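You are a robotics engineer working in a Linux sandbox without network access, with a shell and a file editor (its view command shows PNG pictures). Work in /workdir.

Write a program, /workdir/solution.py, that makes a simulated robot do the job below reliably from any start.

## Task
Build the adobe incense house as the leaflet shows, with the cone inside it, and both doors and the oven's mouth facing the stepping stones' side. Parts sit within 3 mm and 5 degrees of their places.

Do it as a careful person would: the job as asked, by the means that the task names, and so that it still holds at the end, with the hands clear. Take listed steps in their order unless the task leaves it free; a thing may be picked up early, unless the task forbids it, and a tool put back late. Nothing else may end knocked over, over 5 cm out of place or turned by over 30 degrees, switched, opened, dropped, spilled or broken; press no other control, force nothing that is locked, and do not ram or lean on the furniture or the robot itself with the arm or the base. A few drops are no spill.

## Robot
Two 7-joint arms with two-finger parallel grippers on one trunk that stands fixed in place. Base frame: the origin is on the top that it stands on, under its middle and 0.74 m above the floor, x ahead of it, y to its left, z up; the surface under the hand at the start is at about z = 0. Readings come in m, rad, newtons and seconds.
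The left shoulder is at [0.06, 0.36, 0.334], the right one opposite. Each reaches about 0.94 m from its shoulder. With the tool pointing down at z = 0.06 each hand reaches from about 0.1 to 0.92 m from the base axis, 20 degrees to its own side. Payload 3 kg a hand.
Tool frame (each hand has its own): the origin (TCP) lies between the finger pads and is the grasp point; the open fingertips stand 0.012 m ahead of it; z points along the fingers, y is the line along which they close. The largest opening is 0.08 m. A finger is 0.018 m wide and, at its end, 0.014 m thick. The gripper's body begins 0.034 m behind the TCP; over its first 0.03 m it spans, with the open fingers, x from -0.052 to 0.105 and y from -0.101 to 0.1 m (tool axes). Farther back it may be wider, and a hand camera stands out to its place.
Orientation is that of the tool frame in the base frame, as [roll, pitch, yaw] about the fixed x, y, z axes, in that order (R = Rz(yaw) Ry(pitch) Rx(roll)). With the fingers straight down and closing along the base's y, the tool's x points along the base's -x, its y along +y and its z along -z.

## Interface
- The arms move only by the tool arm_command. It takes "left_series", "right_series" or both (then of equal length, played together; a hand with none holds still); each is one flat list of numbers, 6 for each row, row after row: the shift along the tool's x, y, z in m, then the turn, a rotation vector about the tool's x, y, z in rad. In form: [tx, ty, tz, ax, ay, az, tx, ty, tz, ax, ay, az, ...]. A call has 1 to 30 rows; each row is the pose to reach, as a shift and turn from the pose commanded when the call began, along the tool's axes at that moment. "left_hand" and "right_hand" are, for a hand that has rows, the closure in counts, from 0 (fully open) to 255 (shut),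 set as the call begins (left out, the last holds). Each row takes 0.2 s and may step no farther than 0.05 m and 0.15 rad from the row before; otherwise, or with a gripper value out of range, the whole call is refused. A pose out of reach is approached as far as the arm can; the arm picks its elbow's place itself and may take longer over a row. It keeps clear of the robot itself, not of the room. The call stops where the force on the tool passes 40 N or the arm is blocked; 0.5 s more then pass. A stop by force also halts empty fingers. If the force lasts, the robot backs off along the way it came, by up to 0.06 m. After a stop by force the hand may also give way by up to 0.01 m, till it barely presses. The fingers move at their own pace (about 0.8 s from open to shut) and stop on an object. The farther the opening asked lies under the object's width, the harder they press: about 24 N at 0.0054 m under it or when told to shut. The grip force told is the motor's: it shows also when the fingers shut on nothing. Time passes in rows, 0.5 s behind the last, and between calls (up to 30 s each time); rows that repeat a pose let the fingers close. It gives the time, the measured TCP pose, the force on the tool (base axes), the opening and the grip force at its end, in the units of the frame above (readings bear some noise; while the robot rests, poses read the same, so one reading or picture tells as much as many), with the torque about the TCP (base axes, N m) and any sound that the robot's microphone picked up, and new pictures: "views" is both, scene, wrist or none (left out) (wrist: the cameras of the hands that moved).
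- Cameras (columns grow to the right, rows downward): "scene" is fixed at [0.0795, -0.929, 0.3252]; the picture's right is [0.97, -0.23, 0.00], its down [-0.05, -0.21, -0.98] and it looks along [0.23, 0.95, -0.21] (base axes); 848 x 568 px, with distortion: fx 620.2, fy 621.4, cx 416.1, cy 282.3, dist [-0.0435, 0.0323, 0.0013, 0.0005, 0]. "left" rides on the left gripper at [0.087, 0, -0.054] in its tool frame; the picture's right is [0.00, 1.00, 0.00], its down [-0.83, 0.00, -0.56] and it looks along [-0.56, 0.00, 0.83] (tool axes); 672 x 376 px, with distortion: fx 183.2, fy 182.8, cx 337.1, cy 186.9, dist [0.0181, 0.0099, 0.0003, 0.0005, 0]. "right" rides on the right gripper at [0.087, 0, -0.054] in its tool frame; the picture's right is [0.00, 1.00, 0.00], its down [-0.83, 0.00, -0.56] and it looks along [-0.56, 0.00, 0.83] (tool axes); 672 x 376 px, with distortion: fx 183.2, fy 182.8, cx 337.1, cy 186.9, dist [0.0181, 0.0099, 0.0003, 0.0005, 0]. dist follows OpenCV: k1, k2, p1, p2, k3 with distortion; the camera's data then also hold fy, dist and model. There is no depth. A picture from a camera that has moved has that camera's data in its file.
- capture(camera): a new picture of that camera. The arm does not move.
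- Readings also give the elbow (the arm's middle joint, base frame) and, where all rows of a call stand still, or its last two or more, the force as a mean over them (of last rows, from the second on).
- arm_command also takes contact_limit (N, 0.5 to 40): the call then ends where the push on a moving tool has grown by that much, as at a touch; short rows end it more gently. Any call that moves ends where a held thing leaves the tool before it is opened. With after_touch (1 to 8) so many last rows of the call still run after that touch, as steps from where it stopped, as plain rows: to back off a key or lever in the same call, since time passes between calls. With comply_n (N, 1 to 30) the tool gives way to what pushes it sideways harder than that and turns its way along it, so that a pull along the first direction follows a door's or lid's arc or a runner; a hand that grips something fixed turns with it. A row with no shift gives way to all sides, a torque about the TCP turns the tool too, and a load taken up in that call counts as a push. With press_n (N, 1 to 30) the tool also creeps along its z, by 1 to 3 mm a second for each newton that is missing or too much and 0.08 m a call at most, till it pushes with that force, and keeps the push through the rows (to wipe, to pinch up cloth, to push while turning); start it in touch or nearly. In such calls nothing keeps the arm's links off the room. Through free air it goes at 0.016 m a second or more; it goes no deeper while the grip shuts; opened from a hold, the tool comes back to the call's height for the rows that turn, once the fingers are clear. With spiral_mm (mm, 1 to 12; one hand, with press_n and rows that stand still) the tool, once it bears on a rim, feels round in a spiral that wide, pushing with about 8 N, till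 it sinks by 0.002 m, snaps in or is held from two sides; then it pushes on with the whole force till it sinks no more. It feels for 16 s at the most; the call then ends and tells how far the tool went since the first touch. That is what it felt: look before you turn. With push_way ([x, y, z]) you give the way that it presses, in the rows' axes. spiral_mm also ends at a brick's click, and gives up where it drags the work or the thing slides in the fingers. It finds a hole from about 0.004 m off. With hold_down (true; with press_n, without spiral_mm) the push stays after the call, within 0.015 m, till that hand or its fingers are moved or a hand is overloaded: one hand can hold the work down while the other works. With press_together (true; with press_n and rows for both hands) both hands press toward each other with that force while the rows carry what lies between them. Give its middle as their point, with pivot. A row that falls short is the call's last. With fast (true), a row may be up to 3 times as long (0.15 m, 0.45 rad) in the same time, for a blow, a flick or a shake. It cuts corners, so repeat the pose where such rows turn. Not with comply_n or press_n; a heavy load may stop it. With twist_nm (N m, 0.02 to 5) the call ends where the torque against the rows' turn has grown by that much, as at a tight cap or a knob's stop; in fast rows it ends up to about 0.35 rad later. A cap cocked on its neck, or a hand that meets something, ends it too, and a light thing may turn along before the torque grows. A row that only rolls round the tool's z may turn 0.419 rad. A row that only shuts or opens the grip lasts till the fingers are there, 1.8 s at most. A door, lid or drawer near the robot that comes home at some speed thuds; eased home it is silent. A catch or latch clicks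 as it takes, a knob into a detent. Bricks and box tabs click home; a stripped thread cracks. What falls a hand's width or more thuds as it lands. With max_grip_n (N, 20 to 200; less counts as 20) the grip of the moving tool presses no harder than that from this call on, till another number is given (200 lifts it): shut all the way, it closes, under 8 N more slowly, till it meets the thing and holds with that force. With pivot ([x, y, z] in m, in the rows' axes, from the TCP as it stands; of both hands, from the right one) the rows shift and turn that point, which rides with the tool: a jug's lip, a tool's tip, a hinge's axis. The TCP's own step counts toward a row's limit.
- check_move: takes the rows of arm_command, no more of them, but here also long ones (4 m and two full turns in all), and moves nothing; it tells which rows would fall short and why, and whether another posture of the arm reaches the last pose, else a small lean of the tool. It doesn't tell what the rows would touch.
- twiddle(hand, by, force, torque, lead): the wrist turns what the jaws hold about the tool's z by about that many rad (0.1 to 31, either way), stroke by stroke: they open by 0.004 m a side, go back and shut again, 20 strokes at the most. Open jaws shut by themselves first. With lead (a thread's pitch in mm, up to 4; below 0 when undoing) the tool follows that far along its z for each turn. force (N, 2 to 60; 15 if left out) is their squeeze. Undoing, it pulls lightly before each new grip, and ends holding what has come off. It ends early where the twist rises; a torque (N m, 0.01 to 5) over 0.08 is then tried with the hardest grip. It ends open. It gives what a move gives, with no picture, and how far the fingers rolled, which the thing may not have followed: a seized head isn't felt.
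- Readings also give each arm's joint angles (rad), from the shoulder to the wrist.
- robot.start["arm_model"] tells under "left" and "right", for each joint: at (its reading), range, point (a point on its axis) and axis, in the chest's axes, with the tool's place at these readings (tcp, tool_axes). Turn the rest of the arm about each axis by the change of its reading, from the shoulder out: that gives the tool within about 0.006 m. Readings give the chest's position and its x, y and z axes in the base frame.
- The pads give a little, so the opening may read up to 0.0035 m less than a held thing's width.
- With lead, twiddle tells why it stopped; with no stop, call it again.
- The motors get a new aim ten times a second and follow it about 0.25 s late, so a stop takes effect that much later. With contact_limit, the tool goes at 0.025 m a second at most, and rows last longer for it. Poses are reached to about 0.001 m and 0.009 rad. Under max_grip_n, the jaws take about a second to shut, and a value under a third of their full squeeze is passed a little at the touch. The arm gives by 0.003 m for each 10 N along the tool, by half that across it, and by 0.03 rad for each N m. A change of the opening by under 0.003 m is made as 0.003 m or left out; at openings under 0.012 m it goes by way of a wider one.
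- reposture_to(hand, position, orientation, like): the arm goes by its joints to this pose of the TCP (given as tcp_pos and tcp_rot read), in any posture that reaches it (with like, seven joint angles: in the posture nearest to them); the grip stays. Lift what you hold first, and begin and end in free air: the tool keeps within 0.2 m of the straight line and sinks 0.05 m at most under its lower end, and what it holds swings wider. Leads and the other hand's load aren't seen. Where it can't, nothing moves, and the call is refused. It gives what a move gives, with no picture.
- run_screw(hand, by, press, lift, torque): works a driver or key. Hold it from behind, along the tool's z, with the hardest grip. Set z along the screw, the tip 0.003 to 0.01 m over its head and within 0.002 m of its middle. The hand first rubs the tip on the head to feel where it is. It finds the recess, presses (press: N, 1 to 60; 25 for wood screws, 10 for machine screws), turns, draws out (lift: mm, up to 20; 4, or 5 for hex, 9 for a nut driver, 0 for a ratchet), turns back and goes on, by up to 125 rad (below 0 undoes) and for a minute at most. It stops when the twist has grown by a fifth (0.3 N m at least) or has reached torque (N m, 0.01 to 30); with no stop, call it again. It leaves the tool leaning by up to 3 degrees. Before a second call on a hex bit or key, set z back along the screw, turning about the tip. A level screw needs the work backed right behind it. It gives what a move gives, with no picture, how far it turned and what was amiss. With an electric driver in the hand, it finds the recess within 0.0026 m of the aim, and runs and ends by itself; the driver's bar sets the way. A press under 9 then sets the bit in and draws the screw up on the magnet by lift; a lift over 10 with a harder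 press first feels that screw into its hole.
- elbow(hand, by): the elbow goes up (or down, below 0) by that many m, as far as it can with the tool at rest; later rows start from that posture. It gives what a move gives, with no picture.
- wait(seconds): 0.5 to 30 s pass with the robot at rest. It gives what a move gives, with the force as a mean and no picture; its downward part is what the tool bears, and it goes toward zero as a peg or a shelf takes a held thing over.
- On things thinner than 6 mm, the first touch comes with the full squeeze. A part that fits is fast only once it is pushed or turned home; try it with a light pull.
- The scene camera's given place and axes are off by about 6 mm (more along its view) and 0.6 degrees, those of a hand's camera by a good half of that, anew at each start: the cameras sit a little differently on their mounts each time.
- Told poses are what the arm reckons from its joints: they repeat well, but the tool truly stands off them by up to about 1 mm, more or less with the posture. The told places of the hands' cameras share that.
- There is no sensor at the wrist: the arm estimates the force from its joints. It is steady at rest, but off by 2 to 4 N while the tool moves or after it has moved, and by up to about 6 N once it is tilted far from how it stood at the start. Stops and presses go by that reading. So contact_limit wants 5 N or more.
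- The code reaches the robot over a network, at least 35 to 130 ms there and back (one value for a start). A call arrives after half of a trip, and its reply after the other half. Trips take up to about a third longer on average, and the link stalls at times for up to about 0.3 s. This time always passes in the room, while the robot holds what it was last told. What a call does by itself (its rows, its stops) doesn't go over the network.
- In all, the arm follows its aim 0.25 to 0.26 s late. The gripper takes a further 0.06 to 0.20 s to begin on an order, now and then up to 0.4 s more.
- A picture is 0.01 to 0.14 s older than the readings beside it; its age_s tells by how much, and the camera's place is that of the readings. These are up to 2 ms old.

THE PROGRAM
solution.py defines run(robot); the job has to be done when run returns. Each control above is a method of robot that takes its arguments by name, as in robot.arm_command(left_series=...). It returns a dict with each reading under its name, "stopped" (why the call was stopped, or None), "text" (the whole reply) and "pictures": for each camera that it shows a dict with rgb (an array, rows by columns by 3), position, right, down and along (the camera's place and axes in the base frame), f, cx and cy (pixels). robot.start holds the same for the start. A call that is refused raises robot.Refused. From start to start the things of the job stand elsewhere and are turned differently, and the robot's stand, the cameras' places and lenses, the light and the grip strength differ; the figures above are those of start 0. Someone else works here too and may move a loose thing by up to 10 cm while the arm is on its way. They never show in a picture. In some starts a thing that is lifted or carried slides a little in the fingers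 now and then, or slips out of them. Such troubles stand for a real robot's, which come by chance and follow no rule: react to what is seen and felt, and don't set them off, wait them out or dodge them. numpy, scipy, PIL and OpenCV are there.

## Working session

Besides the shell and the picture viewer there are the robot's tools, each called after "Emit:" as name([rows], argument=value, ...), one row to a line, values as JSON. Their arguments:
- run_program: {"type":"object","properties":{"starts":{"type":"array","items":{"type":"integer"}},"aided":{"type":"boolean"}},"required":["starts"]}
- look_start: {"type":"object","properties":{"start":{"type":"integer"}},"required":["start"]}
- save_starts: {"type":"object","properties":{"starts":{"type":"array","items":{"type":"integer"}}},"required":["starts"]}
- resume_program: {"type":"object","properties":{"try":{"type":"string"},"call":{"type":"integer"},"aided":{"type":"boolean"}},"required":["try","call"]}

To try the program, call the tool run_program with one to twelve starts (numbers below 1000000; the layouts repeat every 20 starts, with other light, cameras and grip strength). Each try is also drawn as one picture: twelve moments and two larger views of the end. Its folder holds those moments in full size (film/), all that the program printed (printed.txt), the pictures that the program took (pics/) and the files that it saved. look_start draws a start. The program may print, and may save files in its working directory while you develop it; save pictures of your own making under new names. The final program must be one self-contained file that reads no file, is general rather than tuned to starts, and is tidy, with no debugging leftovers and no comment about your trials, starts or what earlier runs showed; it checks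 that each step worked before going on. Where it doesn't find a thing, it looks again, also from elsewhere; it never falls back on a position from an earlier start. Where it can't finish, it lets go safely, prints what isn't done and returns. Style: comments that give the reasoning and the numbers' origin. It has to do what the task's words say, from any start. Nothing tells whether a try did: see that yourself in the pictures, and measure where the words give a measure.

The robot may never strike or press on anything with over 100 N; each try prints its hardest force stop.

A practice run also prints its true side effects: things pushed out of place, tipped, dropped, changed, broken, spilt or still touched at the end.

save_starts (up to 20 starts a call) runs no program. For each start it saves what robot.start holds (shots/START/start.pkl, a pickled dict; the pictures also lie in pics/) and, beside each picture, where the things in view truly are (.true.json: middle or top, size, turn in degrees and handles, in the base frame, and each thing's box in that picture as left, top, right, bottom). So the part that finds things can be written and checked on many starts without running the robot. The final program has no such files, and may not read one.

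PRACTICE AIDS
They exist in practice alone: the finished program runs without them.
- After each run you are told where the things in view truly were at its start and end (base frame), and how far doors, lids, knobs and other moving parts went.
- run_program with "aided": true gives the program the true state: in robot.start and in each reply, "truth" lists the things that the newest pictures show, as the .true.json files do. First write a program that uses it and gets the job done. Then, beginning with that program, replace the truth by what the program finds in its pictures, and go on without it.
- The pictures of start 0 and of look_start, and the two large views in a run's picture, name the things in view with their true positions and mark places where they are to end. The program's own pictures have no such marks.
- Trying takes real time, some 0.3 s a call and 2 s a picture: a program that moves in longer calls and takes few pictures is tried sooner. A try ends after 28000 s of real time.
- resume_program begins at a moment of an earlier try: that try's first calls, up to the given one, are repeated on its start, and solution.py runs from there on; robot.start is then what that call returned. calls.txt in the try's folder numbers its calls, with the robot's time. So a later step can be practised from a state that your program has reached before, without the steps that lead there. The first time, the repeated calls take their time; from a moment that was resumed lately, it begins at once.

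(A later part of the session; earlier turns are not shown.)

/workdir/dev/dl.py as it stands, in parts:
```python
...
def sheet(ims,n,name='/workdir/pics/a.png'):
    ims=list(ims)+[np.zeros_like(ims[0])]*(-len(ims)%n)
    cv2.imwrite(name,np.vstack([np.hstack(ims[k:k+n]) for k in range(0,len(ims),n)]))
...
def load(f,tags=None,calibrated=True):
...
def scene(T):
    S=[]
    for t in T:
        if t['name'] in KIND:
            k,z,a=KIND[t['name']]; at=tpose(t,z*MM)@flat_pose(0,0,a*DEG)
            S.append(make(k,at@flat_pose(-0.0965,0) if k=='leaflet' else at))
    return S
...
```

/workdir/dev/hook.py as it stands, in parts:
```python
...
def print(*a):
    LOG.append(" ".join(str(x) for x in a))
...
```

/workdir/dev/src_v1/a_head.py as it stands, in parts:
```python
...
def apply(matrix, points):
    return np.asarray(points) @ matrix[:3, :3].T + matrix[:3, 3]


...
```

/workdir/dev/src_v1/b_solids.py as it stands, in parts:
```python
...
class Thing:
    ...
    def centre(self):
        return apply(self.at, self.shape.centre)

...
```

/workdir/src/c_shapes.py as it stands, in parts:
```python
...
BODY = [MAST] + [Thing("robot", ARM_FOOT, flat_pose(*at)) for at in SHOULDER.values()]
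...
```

```bash
cd /workdir && ls runs runs/015_start7 dev; cat dev/rl.py dev/sp.py dev/tl.py dev/t17.py dev/plan_dry.py dev/err.py
```

```text
dev:
ba.py
cache.pkl
col.pkl
col.py
col2.py
dl.py
e1.py
e2.py
e3.py
e4.py
e5.py
err.py
hook.py
layouts.pkl
mkcache.py
pfit.pkl
plan_dry.py
pshapes.py
res.py
res2.py
rl.py
sfit.py
slide.py
sp.py
src_v1
t1.py
t10.py
t11.py
t12.py
t13.py
t14.py
t15.py
t16.py
t17.py
t18.py
t19.py
t2.py
t20.py
t21.py
t22.py
t23.py
t24.py
t3.py
t4.py
t5.py
t6.py
t7.py
t8.py
t9.py
tl.py
vlib.py
x1.py
x2.py
x3.py
x4.py
x5.py
xarm.py
xlib.py
xlib2.py

runs:
002_start3
003_start3
004_start0
005_start1
006_start1
007_start13
007_start14
007_start2
007_start7
008_start0
008_start10
008_start4
009_start21
009_start23
009_start25
009_start26
009_start28
009_start29
009_start31
009_start32
009_start35
009_start36
009_start37
009_start38
010_start1
011_start0
011_start1
012_start0
012_start1
012_start2
012_start4
012_start5
012_start6
013_start5
014_start5
015_start1
015_start3
015_start4
015_start5
015_start7
015_start8
016_start5

runs/015_start7:
calls.pkl
calls.txt
film
film.png
log.txt
pics
printed.txt
rec.pkl
solution.py
exec(open('/workdir/dev/dl.py').read())
exec(open('/workdir/dev/hook.py').read().split('def record')[0])
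class Rec:
    def __init__(s,d):
        s.VIEWS,s.R,M=pickle.load(open(glob.glob(f'/workdir/runs/{d}*/rec.pkl')[0],'rb')); s.M={}
        for h,(a,b) in M.items():
            m=Mount.__new__(Mount); m.told,m.error=a,b; s.M[h]=m
    def view(s,n):
        h,r=s.VIEWS[n]; r=dict(r); p=dict(r['pictures'][h]); p['rgb']=cv2.imdecode(p['rgb'],1); r['pictures']={h:p}
        v=View(r,h,s.M[h]); v.reply=r; return v
    def things(s,k): return [make(n,at.copy()) for n,at,b in s.R[k][2]]
    def find(s,tag): return [k for k,r in enumerate(s.R) if tag in r[0]]
    def pic(s,k,scale=2,crop=None,only=None):
        T=s.things(k); names=only or sum(s.R[k][3],[])
        return draw(s.view(s.R[k][1]),[t for t in T if t.name in names],[t for t in T if t.name not in names],scale,crop)
exec(open('/workdir/dev/rl.py').read())
r=Rec(sys.argv[1]); ims=[]
crop=eval(os.environ.get('CROP','(520,440)')); sc=float(os.environ.get('SC',2))
for n in sys.argv[2:]:
    raw=n.endswith('r'); n=int(n.rstrip('r')); ks=[k for k,x in enumerate(r.R) if x[1]==n]
    if ks and not raw: ims.append(r.pic(ks[-1],sc,crop))
    else:
        im=draw(r.view(n),[],[],sc); c=eval(os.environ.get('AT','(336,250)'))
        ims.append(cv2.getRectSubPix(im,crop,(c[0]*sc,c[1]*sc)))
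sheet(ims,min(len(ims),int(os.environ.get('COLS',3))))
import pickle,sys,glob,numpy as np
C=pickle.load(open(glob.glob(f'/workdir/runs/{sys.argv[1]}/calls.pkl')[0],'rb')); last={}
for i,c in enumerate(C):
    for t in c[3].get('truth',[]) if isinstance(c[3].get('truth'),list) else c[3].get('truth',{}).get('things',[]):
        if any(n in t['name'] for n in sys.argv[2:]):
            k=(t['name'],tuple(t['centre']),t['yaw'],t.get('tilt'))
            if k not in last: last[k]=1; print(i+1,'line',c[1],c[0],*k)
exec(open('/workdir/dev/dl.py').read())
exec(open('/workdir/dev/hook.py').read().split('def record')[0])
exec(open('/workdir/dev/plan_dry.py').read())
class R:
    class Refused(Exception): pass
    def check_move(s,**k): return {}
LAY=pickle.load(open('dev/layouts.pkl','rb'))
for st in map(int,sys.argv[1:]):
    r=R(); r.start=pickle.load(open(f'shots/{st}/start.pkl','rb')); arms=[Arm(r,h) for h in SIDE]
    for a in arms:
        t=tool_at(a.home); a.reply=dict(a.reply); a.reply[a.hand+'_tcp_pos']=t[:3,3]; a.reply[a.hand+'_tcp_rot']=Rotation.from_matrix(t[:3,:3]).as_euler('xyz')
    print('==',st); t0=time.time(); dry(r,LAY[st],arms); print(round(time.time()-t0),'s',flush=True)

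def dry(robot, T, arms):
    w = World(); S = scene(T)
    for it in w.items:
        m = [t for t in S if t.name == it.name]
        if m: it.at = m[0].at; it.found = True; S.remove(m[0])
    w.is_bare = lambda views, part, at: at[1, 3] > -0.27
    for seat in SEATS:
        parts = w.loose(seat.kind); t0 = time.time()
        if not parts: print("  missing", seat.kind); w.seated[seat.name] = make(seat.kind, w.goal(seat)); continue
        p = plan_transfer(arms, parts, w.goals(seat), w)
        if not p:
            print("  NO DIRECT PLAN", seat.name, round(time.time() - t0))
            goals = w.free_spots(parts[0], seat); p = plan_transfer(arms, parts, goals, w)
            if not p: print("  NO PLAN AT ALL", seat.name)
            else:
                o = min(Placing(goals, Obstacles(w.apart_from([p[0]]))).options(p[1], p[2].tool, p[2].loose), key=lambda o: o[0]); p[0].at = goals[o[1]][1]
                p = plan_transfer(arms, parts, w.goals(seat), w)
                if not p: print("  NO SECOND PLAN", seat.name)
        part = p[0] if p else parts[0]
        part.at = w.goal(seat); part.base = w.plinth; w.seated[seat.name] = part
exec(open('/workdir/dev/rl.py').read())
NAMES={'plinth':'plinth','holder':'holder','cone':'cone','door wall':'door wall','plain wall':'plain wall','short wall':'short wall','beam':'beam','roof':'flat roof','room':'room','chimney':'chimney','oven':'oven','cactus':'cactus'}
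def truths(d):
    C=pickle.load(open(glob.glob(f'/workdir/runs/{d}/calls.pkl')[0],'rb'))
    return [c[3]['truth'] if isinstance(c[3]['truth'],list) else c[3]['truth']['things'] for c in C if c[0]=='capture']
def match(T,thing):
    m=[t for t in T if NAMES[thing.name] in t['name'] and 'leaflet' not in t['name'] and 'board' not in t['name']]
    return min(m,key=lambda t:np.linalg.norm(np.array(t['centre'])-thing.centre)) if m else None
def errors(d):
    r=Rec(d+'/..//'+d) if 0 else Rec(d); TT=truths(d)
    for k,(tag,n,items,fr) in enumerate(r.R):
        tool=tool_pose(r.VIEWS[n][1],r.VIEWS[n][0]); op=r.VIEWS[n][1][r.VIEWS[n][0]+'_grip_force']>5
        ax=flat_pose(0,0,yaw_of(tool@FINGERS_DOWN))[:3,:3]
        T=r.things(k); part=min([t for t in T if t.name==fr[-1][0]],key=lambda t:np.linalg.norm(t.centre-tool[:3,3])); pl=[t for t in T if t.name=='plinth'][0]
        a,b=match(TT[n],part),match(TT[n],pl)
        if not a: continue
        e=(part.centre-a['centre'])@ax*1000; ey=wrap(yaw_of(part.at)/DEG-a['yaw'],180 if part.name!='oven' else 360)
        if b and tag.startswith('house'):
            truepl=flat_pose(*b['centre'][:2],b['yaw']*DEG); p=(pl.at[:3,3]-np.r_[b['centre'][:2],0])@ax*1000
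        else: p=None
        yield d,n,tag,op,part.name,e,ey,p,tool
if __name__=='__main__':
    rows=[x for d in sys.argv[1:] for x in errors(d)]
    for kind in NAMES:
        for what in ('hover','low','held','left'):
            R=[x for x in rows if x[4]==kind and {'hover':x[2].startswith('measure') and x[8][2,3]>0.1,'low':x[2].startswith('measure') and x[8][2,3]<0.1,'held':x[3] and x[7] is not None,'left':not x[3] and x[7] is not None}[what]]
            if not R: continue
            E=np.array([x[5] for x in R]); s=f"{kind:11s}{what:6s}{len(R):3d} abs {E.mean(0)} sd {E.std(0)}"
            if R[0][7] is not None:
                P=np.array([x[7] for x in R]); s+=f" plinth {P.mean(0)} rel {(E-P).mean(0)} sd {(E-P).std(0)}"
            if kind not in ROUND: y=np.array([x[6] for x in R]); s+=f" yaw {y.mean():.1f} {y.std():.1f}"
            print(s)
```

View /workdir/runs/015_start7/film.png

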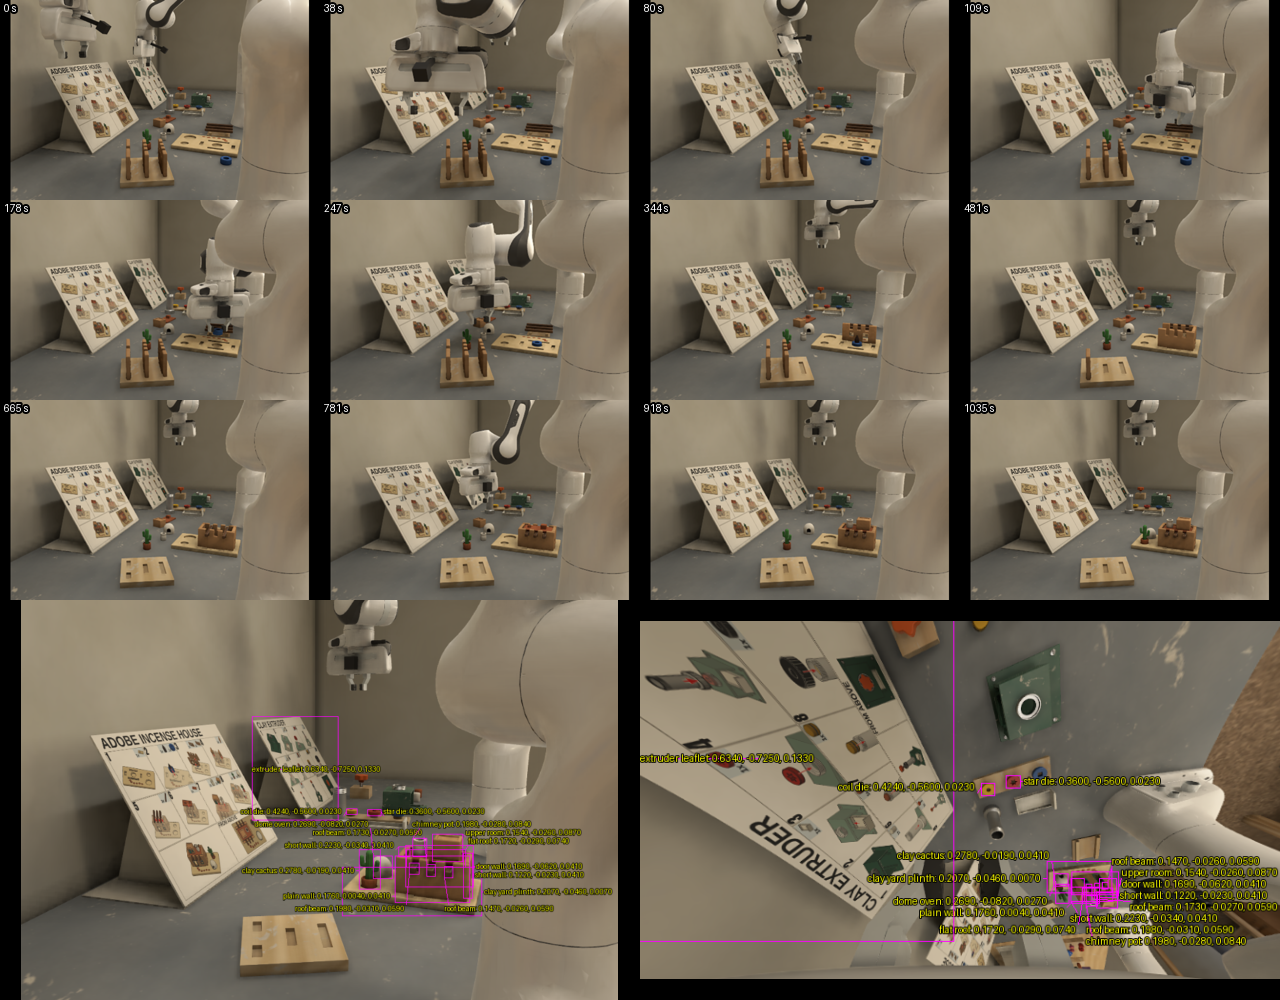

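```bash
cd /workdir && grep -v -e trim -e 'check:' -e bare runs/015_start7/log.txt | cut -c1-190 | sed -n 1,140p
```

```text
     posture right [-0.689, -0.093, -0.068, 2.103, -0.003, 1.129, -1.977]
     posture left [-0.681, -0.093, -0.075, 2.105, -0.009, 1.129, -1.977]
  calibrated left 1.00 [1.6 0.8 4.4 -0.2 0.1 0.0]
     posture left [-0.819, -0.089, 0.059, 2.1, 0.007, 1.138, -1.986]
  calibrated right 1.00 [-0.6 0.7 3.2 0.3 0.0 -0.1]
     posture right [-0.827, -0.094, 0.066, 2.108, 0.007, 1.124, -1.983]
  search leaflet 0.91 [538.8 -80.5 0.5 0.0 0.0 0.1]
  search leaflet 0.38 [400.6 -302.9 0.0 0.0 0.0 16.1]
  search plinth 1.00 [206.7 -44.9 -0.0 0.0 0.0 -5.7]
  search rack 0.96 [341.6 200.2 0.4 -0.0 -0.0 -67.9]
  search board 0.95 [174.0 -208.7 0.3 0.0 0.0 0.1]
  search barrel 0.85 [435.2 -470.4 -0.0 0.0 -0.0 -9.3]
  search roof 0.96 [416.3 -327.5 0.8 0.0 0.0 75.4]
  search room 0.82 [422.0 -225.0 0.6 -0.0 -0.0 -27.4]
  search cactus 0.83 [392.5 35.0 0.3 -0.0 -0.0 165.0]
  search oven 0.92 [362.2 -146.4 0.4 0.0 -0.0 6.2]
  search holder 0.99 [140.7 79.2 0.6 0.0 0.0 -0.0]
  search chimney 0.97 [362.6 -63.4 0.2 0.0 0.0 -2.7]
  search cone 0.98 [341.4 56.3 0.6 0.0 0.0 -0.3]
== incense holder 72.9 127.8
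  plan holder right cost 2.4 [140.7 79.2 21.1 120.0 0.0 -0.0] [172.2 -27.4 27.5 114.3 0.0 -0.0] 7 3 0.18
     measure holder #18 | holder 56 1.00 [0.2 0.3 -0.1 0.0 0.0 0.0]
     feel [-0.2 0.5 -0.6 -0.0 -0.1 0.2] None [1.0, -0.3, 0.2] 0.052
     measure holder #19 | holder 142 0.96 [0.0 -0.2 1.1 0.0 0.0 -0.0]
   grip holder 0.0311 20.9 [1.0, -0.4, -0.9]
     house incense holder #20 | plinth 464 1.00 [0.2 -0.1 0.1 -0.0 -0.0 0.1] | holder 67 1.00 [0.8 0.1 -0.5 0.0 -0.8 0.0]
     in hand [-1.2 0.1 0.7 -0.0 -0.8 0.0]
     feel [-0.0 0.7 0.3 0.1 -0.1 0.3] None [1.1, 0.2, 0.4] 0.0311
     house incense holder #21 | plinth 465 0.99 [-0.2 0.3 -0.0 0.1 0.0 -0.0] | holder 67 0.96 [0.2 0.1 -0.2 0.0 -0.5 0.0]
     in hand [-1.4 0.1 0.9 -0.0 -1.3 0.0]
      call 96 arm_command stopped in row 8 (right hand): the force on the tool changed by as much as was asked; the commanded pose now lies on the row's line, as far along as the tool got []
     feel [-0.3 -0.4 5.7 -0.3 0.1 -0.1] stopped in row 8 (right hand): the force on the tool changed by as much as was asked; the commanded pose now lies on the row's line, as far along as t
   lowered incense holder: 4.7 mm left
     house incense holder #22 | plinth 477 0.99 [-0.1 -0.3 -0.1 -0.0 0.0 0.0] | holder 65 0.98 [1.7 0.1 -0.6 0.0 6.2 0.0]
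     in hand [-3.0 0.3 1.5 -0.0 4.9 -0.0]
      call 102 arm_command stopped in row 5 (right hand): the force on the tool changed by as much as was asked; the commanded pose now lies on the row's line, as far along as the tool got [
     feel [0.1 -0.2 6.1 0.1 0.1 -0.0] stopped in row 5 (right hand): the force on the tool changed by as much as was asked; the commanded pose now lies on the row's line, as far along as the
   lowered incense holder: 5.1 mm left
     house incense holder #23 | plinth 457 0.99 [0.1 0.0 0.2 -0.0 0.0 -0.0] | holder 64 0.97 [1.4 0.0 0.2 0.0 7.0 0.0]
     in hand [-4.3 0.3 1.5 -0.1 11.8 -0.0]
      call 109 arm_command stopped in row 4 (right hand): the force on the tool changed by as much as was asked; the commanded pose now lies on the row's line, as far along as the tool got [
     feel [-0.7 -0.3 7.0 0.3 0.0 -0.2] stopped in row 4 (right hand): the force on the tool changed by as much as was asked; the commanded pose now lies on the row's line, as far along as th
   lowered incense holder: 6.0 mm left
     house incense holder #24 | plinth 433 0.98 [0.1 0.2 -0.2 0.1 -0.0 -0.0] | holder 61 1.00 [0.1 -0.0 0.4 -0.0 2.3 -0.0]
     in hand [-4.4 0.2 1.3 -0.1 14.2 -0.0]
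      call 115 arm_command stopped in row 5 (right hand): the force on the tool changed by as much as was asked; the commanded pose now lies on the row's line, as far along as the tool got [
     feel [-0.3 1.1 6.6 -0.1 -0.0 -0.1] stopped in row 5 (right hand): the force on the tool changed by as much as was asked; the commanded pose now lies on the row's line, as far along as t
   lowered incense holder: 5.6 mm left
     house incense holder #25 | plinth 424 0.97 [0.2 -0.2 0.1 0.1 -0.0 -0.0] | holder 62 1.00 [-0.2 -0.1 0.2 -0.0 0.3 -0.0]
     in hand [-4.3 0.2 1.1 -0.0 14.4 -0.0]
     feel [-0.4 0.2 1.6 -0.1 0.2 0.1] None [0.6, 0.1, 4.2] 0.0311
   lowered incense holder: 0.6 mm left
     house incense holder #26 | plinth 479 1.00 [-0.0 -1.0 0.2 -0.2 -0.0 0.1] | holder 48 0.96 [0.5 -1.2 -0.7 0.7 0.2 0.0]
   seated incense holder: 0.8 mm 1.1 deg [0.0 0.9 -0.2 1.0 0.4 -0.2]
     posture right [-0.77, -0.094, 0.01, 2.108, -0.002, 1.126, -1.979]
== incense cone 72.9 233.9
  plan cone right cost 4.4 [341.4 56.3 22.6 134.7 0.0 -0.0] [172.5 -27.7 37.2 129.5 0.1 -0.1] 7 4 0.18
     measure cone #27 | cone 22 1.00 [-0.4 -0.1 -0.0 0.0 0.0 -0.0]
     feel [0.4 -0.3 -0.4 0.0 -0.2 -0.2] None [0.9, -0.2, 1.0] 0.0342
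     measure cone #28 | cone 67 1.00 [-0.2 0.3 -0.0 0.0 0.0 -0.0]
   grip cone 0.0139 21.0 [1.6, -0.5, 1.0]
     house incense cone #29 | plinth 471 1.00 [-0.0 0.3 -0.2 -0.1 0.0 0.1] | cone 25 1.00 [0.5 -0.0 0.1 0.0 -0.5 0.0]
     guides incense cone  | holder 47 1.00 [-0.0 -0.3 -0.0 0.0 -0.0 -0.0]
     in hand [-0.6 -0.0 -0.3 -0.0 -0.5 -0.0]
     feel [0.4 -0.9 -0.1 0.0 -0.2 0.1] None [-0.1, 0.2, 0.1] 0.0139
     house incense cone #30 | plinth 470 0.99 [-0.2 -0.3 -0.1 -0.0 0.1 -0.0] | cone 26 0.96 [0.2 -0.0 -0.4 0.0 -0.4 0.0]
     guides incense cone  | holder 25 0.76 [0.0 -0.1 -0.0 0.0 0.0 -0.0]
     in hand [-0.7 -0.0 0.1 -0.0 -1.0 -0.0]
      call 158 arm_command stopped in row 10 (right hand): the force on the tool changed by as much as was asked; the commanded pose now lies on the row's line, as far along as the tool got 
     feel [0.3 0.3 1.3 0.0 0.2 -0.1] stopped in row 10 (right hand): the force on the tool changed by as much as was asked; the commanded pose now lies on the row's line, as far along as the
   lowered incense cone: 0.3 mm left
     house incense cone #31 | plinth 471 1.00 [0.3 0.2 0.1 -0.0 -0.1 0.0] | cone 19 0.89 [0.3 -0.3 -0.5 0.2 0.0 -0.0]
     guides incense cone  | holder 27 0.96 [0.1 0.0 -0.0 0.0 0.0 -0.0]
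   seated incense cone: 0.6 mm 0.5 deg [0.4 0.5 -0.2 0.5 0.1 -0.0]
     posture right [-0.639, -0.093, -0.115, 2.105, -0.019, 1.129, -1.967]
== door wall 72.9 292.0
  heading door wall 392 [301.1 183.5 9.7 -0.0 -0.0 -67.9]
  plan door wall right cost 3.0 [301.1 183.5 58.7 112.1 -0.0 -0.0] [169.3 -61.2 57.0 174.5 0.0 0.0] 8 4 0.18
     measure door wall #32 | door wall 169 0.93 [-0.9 0.4 -0.3 0.0 -0.0 -0.1]
     feel [0.8 0.1 0.5 -0.2 0.1 -0.2] None [1.8, 0.2, 0.7] 0.0209
     measure door wall #33 | door wall 302 0.95 [0.1 0.0 0.0 0.0 -0.0 -0.0]
   grip door wall 0.0099 21.3 [1.1, -1.2, -0.9]
     house door wall #34 | plinth 335 1.00 [-0.2 0.2 0.1 0.1 -0.0 -0.1] | door wall 138 0.98 [0.1 -0.2 0.3 0.1 -0.1 -0.1]
     in hand [0.2 -0.2 -0.5 -0.1 -0.1 0.1]
     feel [0.5 0.2 0.0 0.4 0.1 -0.1] None [2.2, 0.3, 0.0] 0.0099
     house door wall #35 | plinth 378 0.99 [0.1 -0.1 -0.2 0.1 -0.0 0.1] | door wall 139 0.99 [-0.0 0.0 -0.1 -0.0 0.2 -0.0]
     in hand [0.3 -0.1 -0.4 -0.0 0.1 0.1]
      call 195 arm_command stopped in row 8 (right hand): the force on the tool changed by as much as was asked; the commanded pose now lies on the row's line, as far along as the tool got [
     feel [-0.7 0.0 0.9 0.2 -0.0 -0.1] stopped in row 8 (right hand): the force on the tool changed by as much as was asked; the commanded pose now lies on the row's line, as far along as th
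   lowered door wall: -0.1 mm left
     house door wall #36 | plinth 361 0.99 [-0.3 0.0 0.1 -0.1 0.1 -0.1] | door wall 155 0.99 [-0.2 -0.0 0.0 -0.1 -0.3 0.0]
   seated door wall: 0.6 mm 0.4 deg [-0.4 -0.2 -0.2 0.0 -0.3 0.3]
     posture right [-0.798, -0.093, 0.038, 2.105, 0.007, 1.129, -1.983]
== plain wall 72.9 349.8
  plan plain wall right cost 0.5 [341.6 200.2 58.4 112.1 -0.0 -0.0] [175.3 4.6 57.1 174.4 0.0 -0.0] 8 4 0.18
     measure plain wall #37 | plain wall 157 0.93 [-0.7 0.5 -0.1 0.0 -0.0 -0.1]
     feel [0.6 -0.3 -0.8 -0.3 0.2 0.2] None [1.6, -1.8, -1.4] 0.022
     measure plain wall #38 | plain wall 292 0.96 [0.3 0.0 0.2 0.0 -0.0 0.0]
   grip plain wall 0.0099 21.4 [2.2, -1.1, 0.7]
     house plain wall #39 | plinth 353 0.95 [0.6 -0.0 -0.1 0.0 -0.0 0.2] | plain wall 138 0.96 [0.3 -0.0 0.1 -0.3 0.3 -0.0]
     in hand [-0.5 -0.0 -0.4 0.3 0.3 0.0]
     feel [-0.2 -0.2 -0.3 0.1 0.3 0.1] None [1.3, -0.9, -0.7] 0.0099
     house plain wall #40 | plinth 417 0.93 [-0.3 -0.2 0.2 -0.1 0.1 -0.0] | plain wall 139 0.97 [-0.1 -0.0 -0.3 -0.2 0.2 -0.0]
     in hand [-0.5 -0.1 -0.1 0.4 0.5 0.0]
     feel [0.2 0.3 0.6 0.1 0.0 -0.2] None [1.0, -1.3, -0.3] 0.0099
   lowered plain wall: -0.4 mm left
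     house plain wall #41 | plinth 411 0.93 [-0.0 0.2 -0.1 0.1 0.1 0.0] | plain wall 147 0.99 [-0.4 0.1 -0.0 -0.0 -0.2 -0.2]
   seated plain wall: 0.6 mm 0.3 deg [-0.1 0.4 -0.5 0.2 -0.2 -0.1]
     posture right [-0.775, -0.093, 0.016, 2.107, 0.0, 1.127, -1.981]
== left wall 72.9 406.1
  plan short wall right cost 4.1 [395.9 183.4 58.4 112.1 -0.0 -0.0] [121.7 -23.5 57.3 84.6 0.1 0.2] 8 5 0.18
     measure short wall #42 | short wall 72 0.97 [-0.2 0.5 -0.1 -0.0 0.0 -0.0]
     neighbour plinth 383 0.41
     feel [-0.4 0.3 0.6 0.0 0.3 0.1] None [2.0, 0.1, 0.7] 0.022
     measure short wall #43 | short wall 164 0.97 [-0.2 -0.0 -0.2 -0.0 -0.0 0.0]
   grip short wall 0.0099 21.1 [2.5, -0.4, -0.8]
     house left wall #44 | plinth 441 0.80 [-0.1 0.2 0.5 0.1 0.2 -0.1] | short wall 89 1.00 [0.7 -0.1 -0.1 0.1 -0.3 -0.0]
     guides left wall  | door wall 95 0.89 [-0.1 0.2 -0.0 -0.0 -0.0 -0.1] | plain wall 131 0.87 [0.3 -0.1 0.0 -0.0 0.0 0.2]
     in hand [-0.6 -0.1 0.5 -0.1 -0.3 0.0]
     feel [0.4 0.5 0.2 0.0 -0.0 0.3] None [2.3, -1.3, -1.2] 0.0099
     house left wall #45 | plinth 438 0.84 [0.1 0.2 -0.2 -0.0 0.0 0.0] | short wall 88 1.00 [0.5 -0.0 -0.4 -0.0 -0.3 0.0]
     guides left wall  | door wall 89 0.89 [-0.0 0.1 -0.0 -0.0 0.0 -0.1] | plain wall 134 0.97 [0.1 -0.0 -0.0 -0.0 0.0 0.0]
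     in hand [-1.0 -0.1 1.0 -0.1 -0.6 0.0]
      call 271 arm_command stopped in row 22 (right hand): the force on the tool changed by as much as was asked; the commanded pose now lies on the row's line, as far along as the tool got 
     feel [-0.1 -0.2 5.3 0.0 0.1 -0.3] stopped in row 22 (right hand): the force on the tool changed by as much as was asked; the commanded pose now lies on the row's line, as far along as t
   lowered left wall: 4.3 mm left
     house left wall #46 | plinth 449 0.75 [0.3 -0.9 -0.1 -0.4 -0.2 -0.0] | short wall 39 0.97 [-0.2 0.0 0.2 -0.0 0.3 0.0]
     guides left wall  | door wall 72 0.93 [0.1 0.0 -0.0 -0.0 0.0 -0.1] | plain wall 208 0.87 [0.2 -0.3 0.0 -0.0 -0.0 -1.1]
     in hand [-0.8 -0.1 0.8 -0.1 -0.3 -0.0]
     feel [-0.1 -0.3 2.8 0.1 0.3 0.3] None [2.0, -0.8, -1.7] 0.0099
   lowered left wall: 1.8 mm left
     house left wall #47 | plinth 450 0.90 [-0.2 0.7 0.1 0.1 0.0 -0.1] | short wall 46 0.93 [-0.2 0.0 0.2 -0.0 0.0 0.2]
     guides left wall  | door wall 71 0.96 [0.1 -0.1 0.0 -0.0 0.0 0.0] | plain wall 168 0.90 [0.1 0.1 -0.0 -0.0 0.0 -0.2]
   seated left wall: 2.4 mm 0.6 deg [-1.6 -0.4 1.9 -0.3 0.4 0.4]
     posture right [-0.749, -0.096, -0.009, 2.107, -0.002, 1.127, -1.974]
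== right wall 72.9 480.7
  plan short wall right cost 1.7 [368.8 250.1 58.4 112.1 -0.0 -0.0] [223.3 -32.9 57.3 84.4 -0.1 0.2] 8 5 0.18
     measure short wall #48 | short wall 72 0.96 [-0.4 0.5 -0.2 -0.0 0.0 0.3]
     feel [-0.5 0.4 0.1 -0.1 0.1 0.2] None [1.5, -0.7, 0.1] 0.022
     measure short wall #49 | short wall 162 0.96 [-0.3 -0.0 -0.2 -0.0 0.0 -0.3]
```

```bash
cd /workdir && cat runs/015_start*/printed.txt | grep real; cat > dev/t30.py <<'E'
import pickle,glob,numpy as np
np.set_printoptions(precision=2,suppress=True,linewidth=200)
for d in ['015_start5','015_start7','015_start4']:
    C=pickle.load(open(f'runs/{d}/calls.pkl','rb'))
    import collections; print(d,collections.Counter(c[0] for c in C))
    n=0
    for i,c in enumerate(C):
        r=c[3]
        for h in('left','right'):
            if h+'_series' in c[2] and c[0]=='arm_command':
                q=r[h+'_joint angles']
                if abs(q[2])>1.0 and len(c[2][h+'_series'])>60 and n<14: n+=1; print(i+1,h,np.array(q),np.array(r[h+'_tcp_pos']),np.array(r[h+'_elbow']))
C=pickle.load(open(f'runs/015_start7/calls.pkl','rb'))
for i,c in enumerate(C):
    if c[3].get('stopped') and c[0]=='arm_command':
        h='left' if 'left_series' in c[2] else 'right'
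        b=[x for x in C[:i] if h+'_ft_torque' in x[3]][-1][3]; r=c[3]
        print(i+1,np.array(r[h+'_wrist_force'])-b[h+'_wrist_force'],np.array(r[h+'_ft_torque'])-b[h+'_ft_torque'],np.array(b[h+'_ft_torque']),np.array(r[h+'_tcp_rot']))
print(C[95][3]['text'][:1500])
E
python3 dev/t30.py
```

```text
real 874 cpu 65 seated 7 troubles 4 ['Not done: the right beam is not in its place']
real 1948 cpu 151 seated 8 troubles 9 ['Not done: the middle beam is not in its place']
real 1164 cpu 81 seated 11 troubles 4 ['Not done: the chimney pot is not in its place']
real 535 cpu 50 seated 2 troubles 4 ['Not done: the door wall is not in its place']
real 1218 cpu 72 seated 14 troubles 0 []
real 546 cpu 47 seated 2 troubles 4 ['Not done: the door wall is not in its place']
015_start5 Counter({'arm_command': 130, 'wait': 64, 'capture': 64, 'check_move': 27, 'reposture_to': 15})
24 left [-0.36 -0.39  1.41  2.58  0.61  0.72  1.26] [ 0.29 -0.    0.18] [-0.01  0.25  0.63]
28 left [-1.19 -0.24  2.27  2.6   0.47  0.42 -0.21] [ 0.29 -0.    0.1 ] [0.07 0.22 0.63]
31 left [-1.43 -0.19  2.48  2.62  0.3   0.39 -1.66] [ 0.29 -0.    0.1 ] [0.09 0.23 0.63]
35 left [-2.27  0.75  2.39  2.65 -0.53  1.14  0.4 ] [0.42 0.33 0.3 ] [-0.01  0.53  0.61]
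36 left [-2.21  0.99  1.87  2.03 -0.94  1.55 -1.31] [0.44 0.72 0.36] [-0.03  0.61  0.53]
56 right [-0.34 -0.39  1.39  2.6   0.61  0.71  1.25] [ 0.29 -0.    0.18] [-0.01 -0.25  0.63]
60 right [-1.15 -0.24  2.23  2.62  0.48  0.42 -0.23] [ 0.29 -0.    0.1 ] [ 0.07 -0.22  0.63]
63 right [-1.42 -0.18  2.46  2.63  0.31  0.38 -1.68] [ 0.29 -0.    0.1 ] [ 0.09 -0.23  0.63]
67 right [-2.3   0.72  2.41  2.65 -0.5   1.13  0.38] [ 0.42 -0.33  0.31] [-0.01 -0.52  0.61]
68 right [-2.22  0.97  1.87  2.04 -0.92  1.53 -1.32] [ 0.44 -0.72  0.36] [-0.03 -0.6   0.53]
73 right [ 0.23 -0.59  1.09  2.73  0.71  0.85 -1.27] [ 0.18 -0.01  0.2 ] [-0.1  -0.32  0.62]
74 right [-0.66 -0.44  2.13  2.43  0.71  0.59 -1.21] [0.14 0.11 0.11] [-0.03 -0.2   0.6 ]
79 right [-1.01 -0.59  2.54  2.36  0.9   0.42 -1.36] [0.14 0.11 0.02] [-0.02 -0.14  0.56]
143 right [-0.69 -0.25  1.85  2.37  0.56  0.6  -0.84] [0.27 0.12 0.21] [ 0.03 -0.23  0.64]
015_start7 Counter({'arm_command': 334, 'wait': 95, 'capture': 95, 'check_move': 78, 'reposture_to': 19})
24 left [-0.18 -0.58  1.47  2.56  0.82  0.84  1.34] [ 0.2  -0.04  0.18] [-0.09  0.25  0.6 ]
28 left [-0.77 -0.33  2.11  2.59  0.66  0.47 -0.11] [ 0.21 -0.05  0.1 ] [0.01 0.21 0.62]
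31 left [-1.08 -0.21  2.37  2.62  0.38  0.4  -1.5 ] [ 0.21 -0.04  0.1 ] [0.05 0.22 0.63]
35 left [-2.28  0.75  2.4   2.65 -0.53  1.15  0.41] [0.42 0.34 0.31] [-0.01  0.53  0.61]
36 left [-2.19  0.99  1.87  2.02 -0.94  1.55 -1.31] [0.44 0.72 0.36] [-0.02  0.61  0.53]
56 right [ 0.07 -0.74  1.21  2.8   0.94  0.91  1.16] [ 0.21 -0.04  0.18] [-0.14 -0.3   0.59]
60 right [-0.26 -0.21  1.56  2.85  0.63  0.36 -0.18] [ 0.21 -0.05  0.1 ] [ 0.02 -0.26  0.64]
63 right [ 0.01 -0.07  1.19  2.88  0.24  0.3  -1.48] [ 0.21 -0.05  0.1 ] [ 0.07 -0.28  0.65]
73 right [-0.   -0.41  1.31  2.59  0.59  0.75 -1.23] [0.19 0.05 0.19] [-0.04 -0.28  0.63]
79 right [-0.98 -0.56  2.53  2.44  0.96  0.38 -1.4 ] [0.14 0.08 0.02] [-0.03 -0.15  0.57]
126 right [-2.31  1.24  2.03  2.38 -0.97  1.61 -1.19] [ 0.4  -0.6   0.33] [-0.08 -0.62  0.47]
148 right [ 0.03  0.14  1.09  2.85 -0.49  0.25 -0.68] [ 0.17 -0.03  0.08] [ 0.14 -0.28  0.64]
170 right [-0.27  0.05  1.28  2.41 -0.07  0.72 -0.79] [0.32 0.06 0.21] [ 0.12 -0.29  0.65]
185 right [-0.8   0.37  1.78  2.92 -0.91  0.48 -1.2 ] [ 0.17 -0.06  0.11] [ 0.19 -0.38  0.63]
015_start4 Counter({'arm_command': 295, 'wait': 112, 'capture': 112, 'check_move': 94, 'reposture_to': 23})
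24 left [ 0.1  -0.63  1.2   2.78  0.84  0.83  1.27] [0.2  0.03 0.18] [-0.11  0.3   0.61]
28 left [-0.35 -0.09  1.6   2.84  0.33  0.31  0.06] [0.2  0.03 0.1 ] [0.06 0.27 0.65]
31 left [-0.11 -0.03  1.31  2.86  0.1   0.29 -1.34] [0.2  0.03 0.1 ] [0.08 0.28 0.65]
56 right [-0.11 -0.62  1.41  2.61  0.86  0.86  1.31] [0.2  0.03 0.18] [-0.1  -0.26  0.6 ]
60 right [-0.66 -0.3   2.02  2.65  0.68  0.45 -0.12] [0.2  0.03 0.1 ] [ 0.01 -0.22  0.62]
63 right [-0.95 -0.18  2.26  2.67  0.39  0.38 -1.5 ] [0.2  0.03 0.1 ] [ 0.05 -0.23  0.64]
67 right [-2.25  0.77  2.37  2.66 -0.56  1.15  0.43] [ 0.42 -0.34  0.3 ] [-0.01 -0.53  0.6 ]
68 right [-2.19  1.02  1.87  2.02 -0.95  1.57 -1.3 ] [ 0.44 -0.72  0.36] [-0.02 -0.62  0.52]
100 right [-2.31  1.23  2.08  2.49 -0.97  1.59 -1.16] [ 0.39 -0.56  0.32] [-0.08 -0.62  0.48]
120 left [-0.51 -0.28  1.83  2.85  0.92  0.34 -0.73] [0.22 0.06 0.08] [0.   0.24 0.63]
129 left [-0.61 -0.28  1.92  2.84  0.89  0.34 -0.7 ] [0.22 0.06 0.08] [0.01 0.23 0.63]
139 right [-0.3   0.11  1.24  2.38 -0.15  0.74 -0.5 ] [0.35 0.04 0.21] [ 0.14 -0.3   0.65]
172 right [-0.15  0.19  1.04  2.3  -0.25  0.76 -0.48] [0.39 0.04 0.21] [ 0.17 -0.3   0.64]
186 right [ 0.04  0.24  1.07  2.51 -0.4   0.56 -0.02] [0.25 0.06 0.14] [ 0.17 -0.28  0.63]
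96 [-1.3 -0.6 -0.8] [-0.02 -0.11 -0.01] [0.01 0.1  0.05] [-3.14 -0.02 -1.15]
102 [-1.  -2.2 -0.5] [ 0.3  -0.08 -0.03] [-0.19  0.    0.13] [-3.14  0.09 -1.14]
109 [-1.3  0.6 -0.3] [-0.13 -0.03 -0.02] [-0.01  0.1   0.21] [-3.14  0.21 -1.14]
115 [0.6 0.2 1.3] [ 0.13 -0.01 -0.05] [ 0.08 -0.09  0.18] [-3.14  0.25 -1.15]
158 [-0.1  1.   1.9] [ 0.01 -0.08  0.04] [-0.03  0.1   0.02] [-3.14 -0.01 -0.88]
195 [-0.7 -0.1  1.3] [ 0.04 -0.17  0.09] [ 0.01  0.1  -0.03] [-3.14  0.   -0.09]
271 [-0.8  0.2 -0.9] [-0.07 -0.19 -0.01] [0.09 0.24 0.08] [-3.13 -0.01  1.48]
456 [-0.1 -0.4  1.7] [-0.01  0.09 -0.13] [0.1  0.02 0.15] [3.14 0.   3.05]
492 [0.6 0.3 2.2] [0.   0.05 0.06] [0.12 0.1  0.08] [-3.14 -0.01 -0.1 ]
529 [ 0.9 -1.   1.8] [-0.03  0.19 -0.01] [-0.09  0.06  0.01] [ 3.14 -0.02  0.42]
580 [1.5 1.1 1.6] [-0.03  0.04  0.04] [0.06 0.04 0.05] [ 3.13 -0.22  3.04]
613 [1.  0.2 1.1] [0.08 0.09 0.03] [0.12 0.1  0.13] [ 3.13  0.   -0.1 ]
time_s: 187.8
left_tcp_pos: [0.4398, 0.72, 0.3599]
left_tcp_rot: [3.138, 0.001, 1.92]
left_wrist_force: [-1.3, -0.5, 0.9]
left_ft_torque: [0.17, 0.07, -0.03]
left_grip_width: 0.0799
left_grip_force: 0.1
left_joint angles: [-0.817, -0.093, 0.056, 2.105, 0.009, 1.127, -1.988]
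left_elbow: [0.0991, 0.3949, 0.6559]
right_tcp_pos: [0.1726, -0.0288, 0.0333]
right_tcp_rot: [-3.138, -0.019, -1.15]
right_wrist_force: [0.8, -0.5, -0.6]
right_ft_torque: [-0.01, -0.01, 0.04]
right_grip_width: 0.0311
right_grip_force: 20.7
right_joint angles: [0.346, 0.37, 0.654, 2.728, -1.11, 0.269, 0.072]
right_elbow: [0.2081, -0.253, 0.605]
right joints allow a turn about the tool's z of: [3.665, -3.84]
chest position: [-0.0002, 0.0, 0.3341]
chest axes: [[1.0, 0.0, 0.0], [0.0, 1.0, 0.0], [0.0, 0.0, 1.0]]
stopped in row 8 (right hand): the force on the tool changed by as much as was asked; the commanded pose now lies on the row's line, as far along as the tool got
```

```bash
cd /workdir && cat dev/dl.py | head -60; cat > dev/t31.py <<'E'
exec(open('/workdir/dev/dl.py').read())
LAY=pickle.load(open('dev/layouts.pkl','rb'))
ims=[]
for st in map(int,sys.argv[1:]):
    im=np.full((620,440,3),255,np.uint8)
    def P(p): return np.c_[(p[:,0]+0.08)*550,(0.56-p[:,1])*550].astype(np.int32)
    for t in scene(LAY[st])+BODY:
        for pc in t.shape.pieces:
            cv2.polylines(im,[cv2.convexHull(P(apply(t.at,pc.points)))],True,(0,0,0) if t.name not in('robot',) else (150,150,150),1)
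        if t.name not in('robot','beam','short wall','plain wall'): cv2.putText(im,t.name[:4],tuple(map(int,P(t.centre[None])[0]+(8,-8))),0,0.4,(255,0,0))
    cv2.putText(im,str(st),(5,20),0,0.7,(0,0,255)); ims.append(im)
sheet(ims,4)
E
export OMP_NUM_THREADS=1 OPENBLAS_NUM_THREADS=1; python3 dev/t31.py 0 2 13 19 1 6 17 15
```

```text
import os,glob,pickle,sys,json,time
for f in sorted(glob.glob('/workdir/src/*.py')): exec(compile(open(f).read(),f,'exec'))
np.set_printoptions(precision=1,suppress=True,linewidth=200,floatmode="fixed",sign=" ")
def vec(T): return np.r_[T[:3,3]*1000,Rotation.from_matrix(T[:3,:3]).as_rotvec()/DEG]
def draw(view,things,others=(),scale=2,crop=None,gain=1.2,edges=True):
    im=cv2.resize(np.clip(view.rgb[...,::-1]*float(gain),0,255).astype('uint8'),None,fx=scale,fy=scale,interpolation=cv2.INTER_CUBIC)
    allp=[]
    for t in things:
        o=visible_outline(view,t,[u for u in list(things)+list(others) if u is not t])
        if not len(o[0]): continue
        px=view.project(apply(t.at,o[0])); n,tg,w=measure_edges(view,t,o,2); allp.append(px)
        for p,q,ww in zip(px,tg,w):
            ok=ww>0 and np.linalg.norm(p-q)<1.3
            cv2.circle(im,tuple(int(round(v*16)) for v in (p+0.5)*scale-0.5),10 if scale<3 else 16,(0,255,0) if ok else (255,0,255),-1,cv2.LINE_AA,4)
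    if crop:
        c=np.vstack(allp) if allp else np.array([[336,188.]]); c=(c.min(0)+c.max(0))/2*scale
        im=cv2.getRectSubPix(im,crop,tuple(np.round(c)+0.5))
    return im
def sheet(ims,n,name='/workdir/pics/a.png'):
    ims=list(ims)+[np.zeros_like(ims[0])]*(-len(ims)%n)
    cv2.imwrite(name,np.vstack([np.hstack(ims[k:k+n]) for k in range(0,len(ims),n)]))
def truth_of(L):
    T={}
    for l in L:
        for t in l[2].get('truth',[]): T[(t['name'],tuple(t['centre']))]=t
    return list(T.values())
MS=np.r_[[5*MM]*3,[0.5*DEG]*3]; SS=np.r_[[0.3*MM]*3,[0.05*DEG]*3]
def calibrate_log(L,M=None,verbose=False):
    t=[t for t in truth_of(L) if 'plinth' in t['name']][0]
    M={h:Mount([r for _,hh,r in L if hh==h and h in r['pictures']][0],h) for h in SIDE}; out={}
    for h in SIDE:
        V=[View(r,hh,M[hh]) for tag,hh,r in L if tag in('calib','clay yard plinth') and hh==h and hh in r['pictures']]
        P=Thing('plinth',PLINTH,flat_pose(*t['centre'][:2],t['yaw']*DEG))
        fr=Freedom([P],P.at,(0.01,0.01,0.0007),(0.15*DEG,0.15*DEG,0.1)); fit(V,[fr],reaches=(16,12,8,6,4,3,2,2),mount_spread=MS)
        out[h]=(V,P,fr)
        if verbose: print(h,vec(M[h].error),fr.total*([1000]*3+[57.3]*3),fr.seen,round(fr.support,2))
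    return M,out
def ortho(v,T,o,ex,ey,ur,vr,res,grid=5,gain=1.3):
    us=np.arange(ur[0],ur[1],res); vs=np.arange(vr[1],vr[0],-res)
    u,w=np.meshgrid(us,vs); P=np.array(o)+u[...,None]*np.array(ex)+w[...,None]*np.array(ey)
    uv=v.project(apply(T,P*MM)).astype('f'); im=cv2.remap(np.ascontiguousarray(v.rgb[...,::-1]),uv[...,0],uv[...,1],cv2.INTER_CUBIC)
    im=np.clip(im*gain,0,255).astype('uint8'); ov=im.copy()
    for g in np.arange(np.ceil(ur[0]/grid),ur[1]/grid)*grid:
        x=int(round((g-ur[0])/res)); cv2.line(ov,(x,0),(x,im.shape[0]),(255,255,0) if g%10==0 else (128,128,128),1)
    for g in np.arange(np.ceil(vr[0]/grid),vr[1]/grid)*grid:
        y=int(round((vr[1]-g)/res)); cv2.line(ov,(0,y),(im.shape[1],y),(255,255,0) if g%10==0 else (128,128,128),1)
    im=cv2.addWeighted(im,0.75,ov,0.25,0)
    for g in np.arange(np.ceil(ur[0]/10),ur[1]/10)*10: cv2.putText(im,f'{g:.0f}',(int((g-ur[0])/res)+1,10),0,0.35,(0,255,255))
    for g in np.arange(np.ceil(vr[0]/10),vr[1]/10)*10: cv2.putText(im,f'{g:.0f}',(0,int((vr[1]-g)/res)-1),0,0.35,(0,255,255))
    return im
def tpose(t,z=0): return flat_pose(*t['centre'][:2],t['yaw']*DEG,z)
X_,Y_,Z_=np.eye(3)
def load(f,tags=None,calibrated=True):
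    C=pickle.load(open('/workdir/dev/cache.pkl','rb')); L=pickle.load(open(f,'rb'))
    M={h:Mount([r for _,hh,r in L if hh==h and h in r['pictures']][0],h) for h in SIDE}
    if calibrated:
        for h in M: M[h].error=C[f][0][h]
    V=[]
    for tag,h,r in L:
        if h in r['pictures'] and (tags is None or tag in tags):
```

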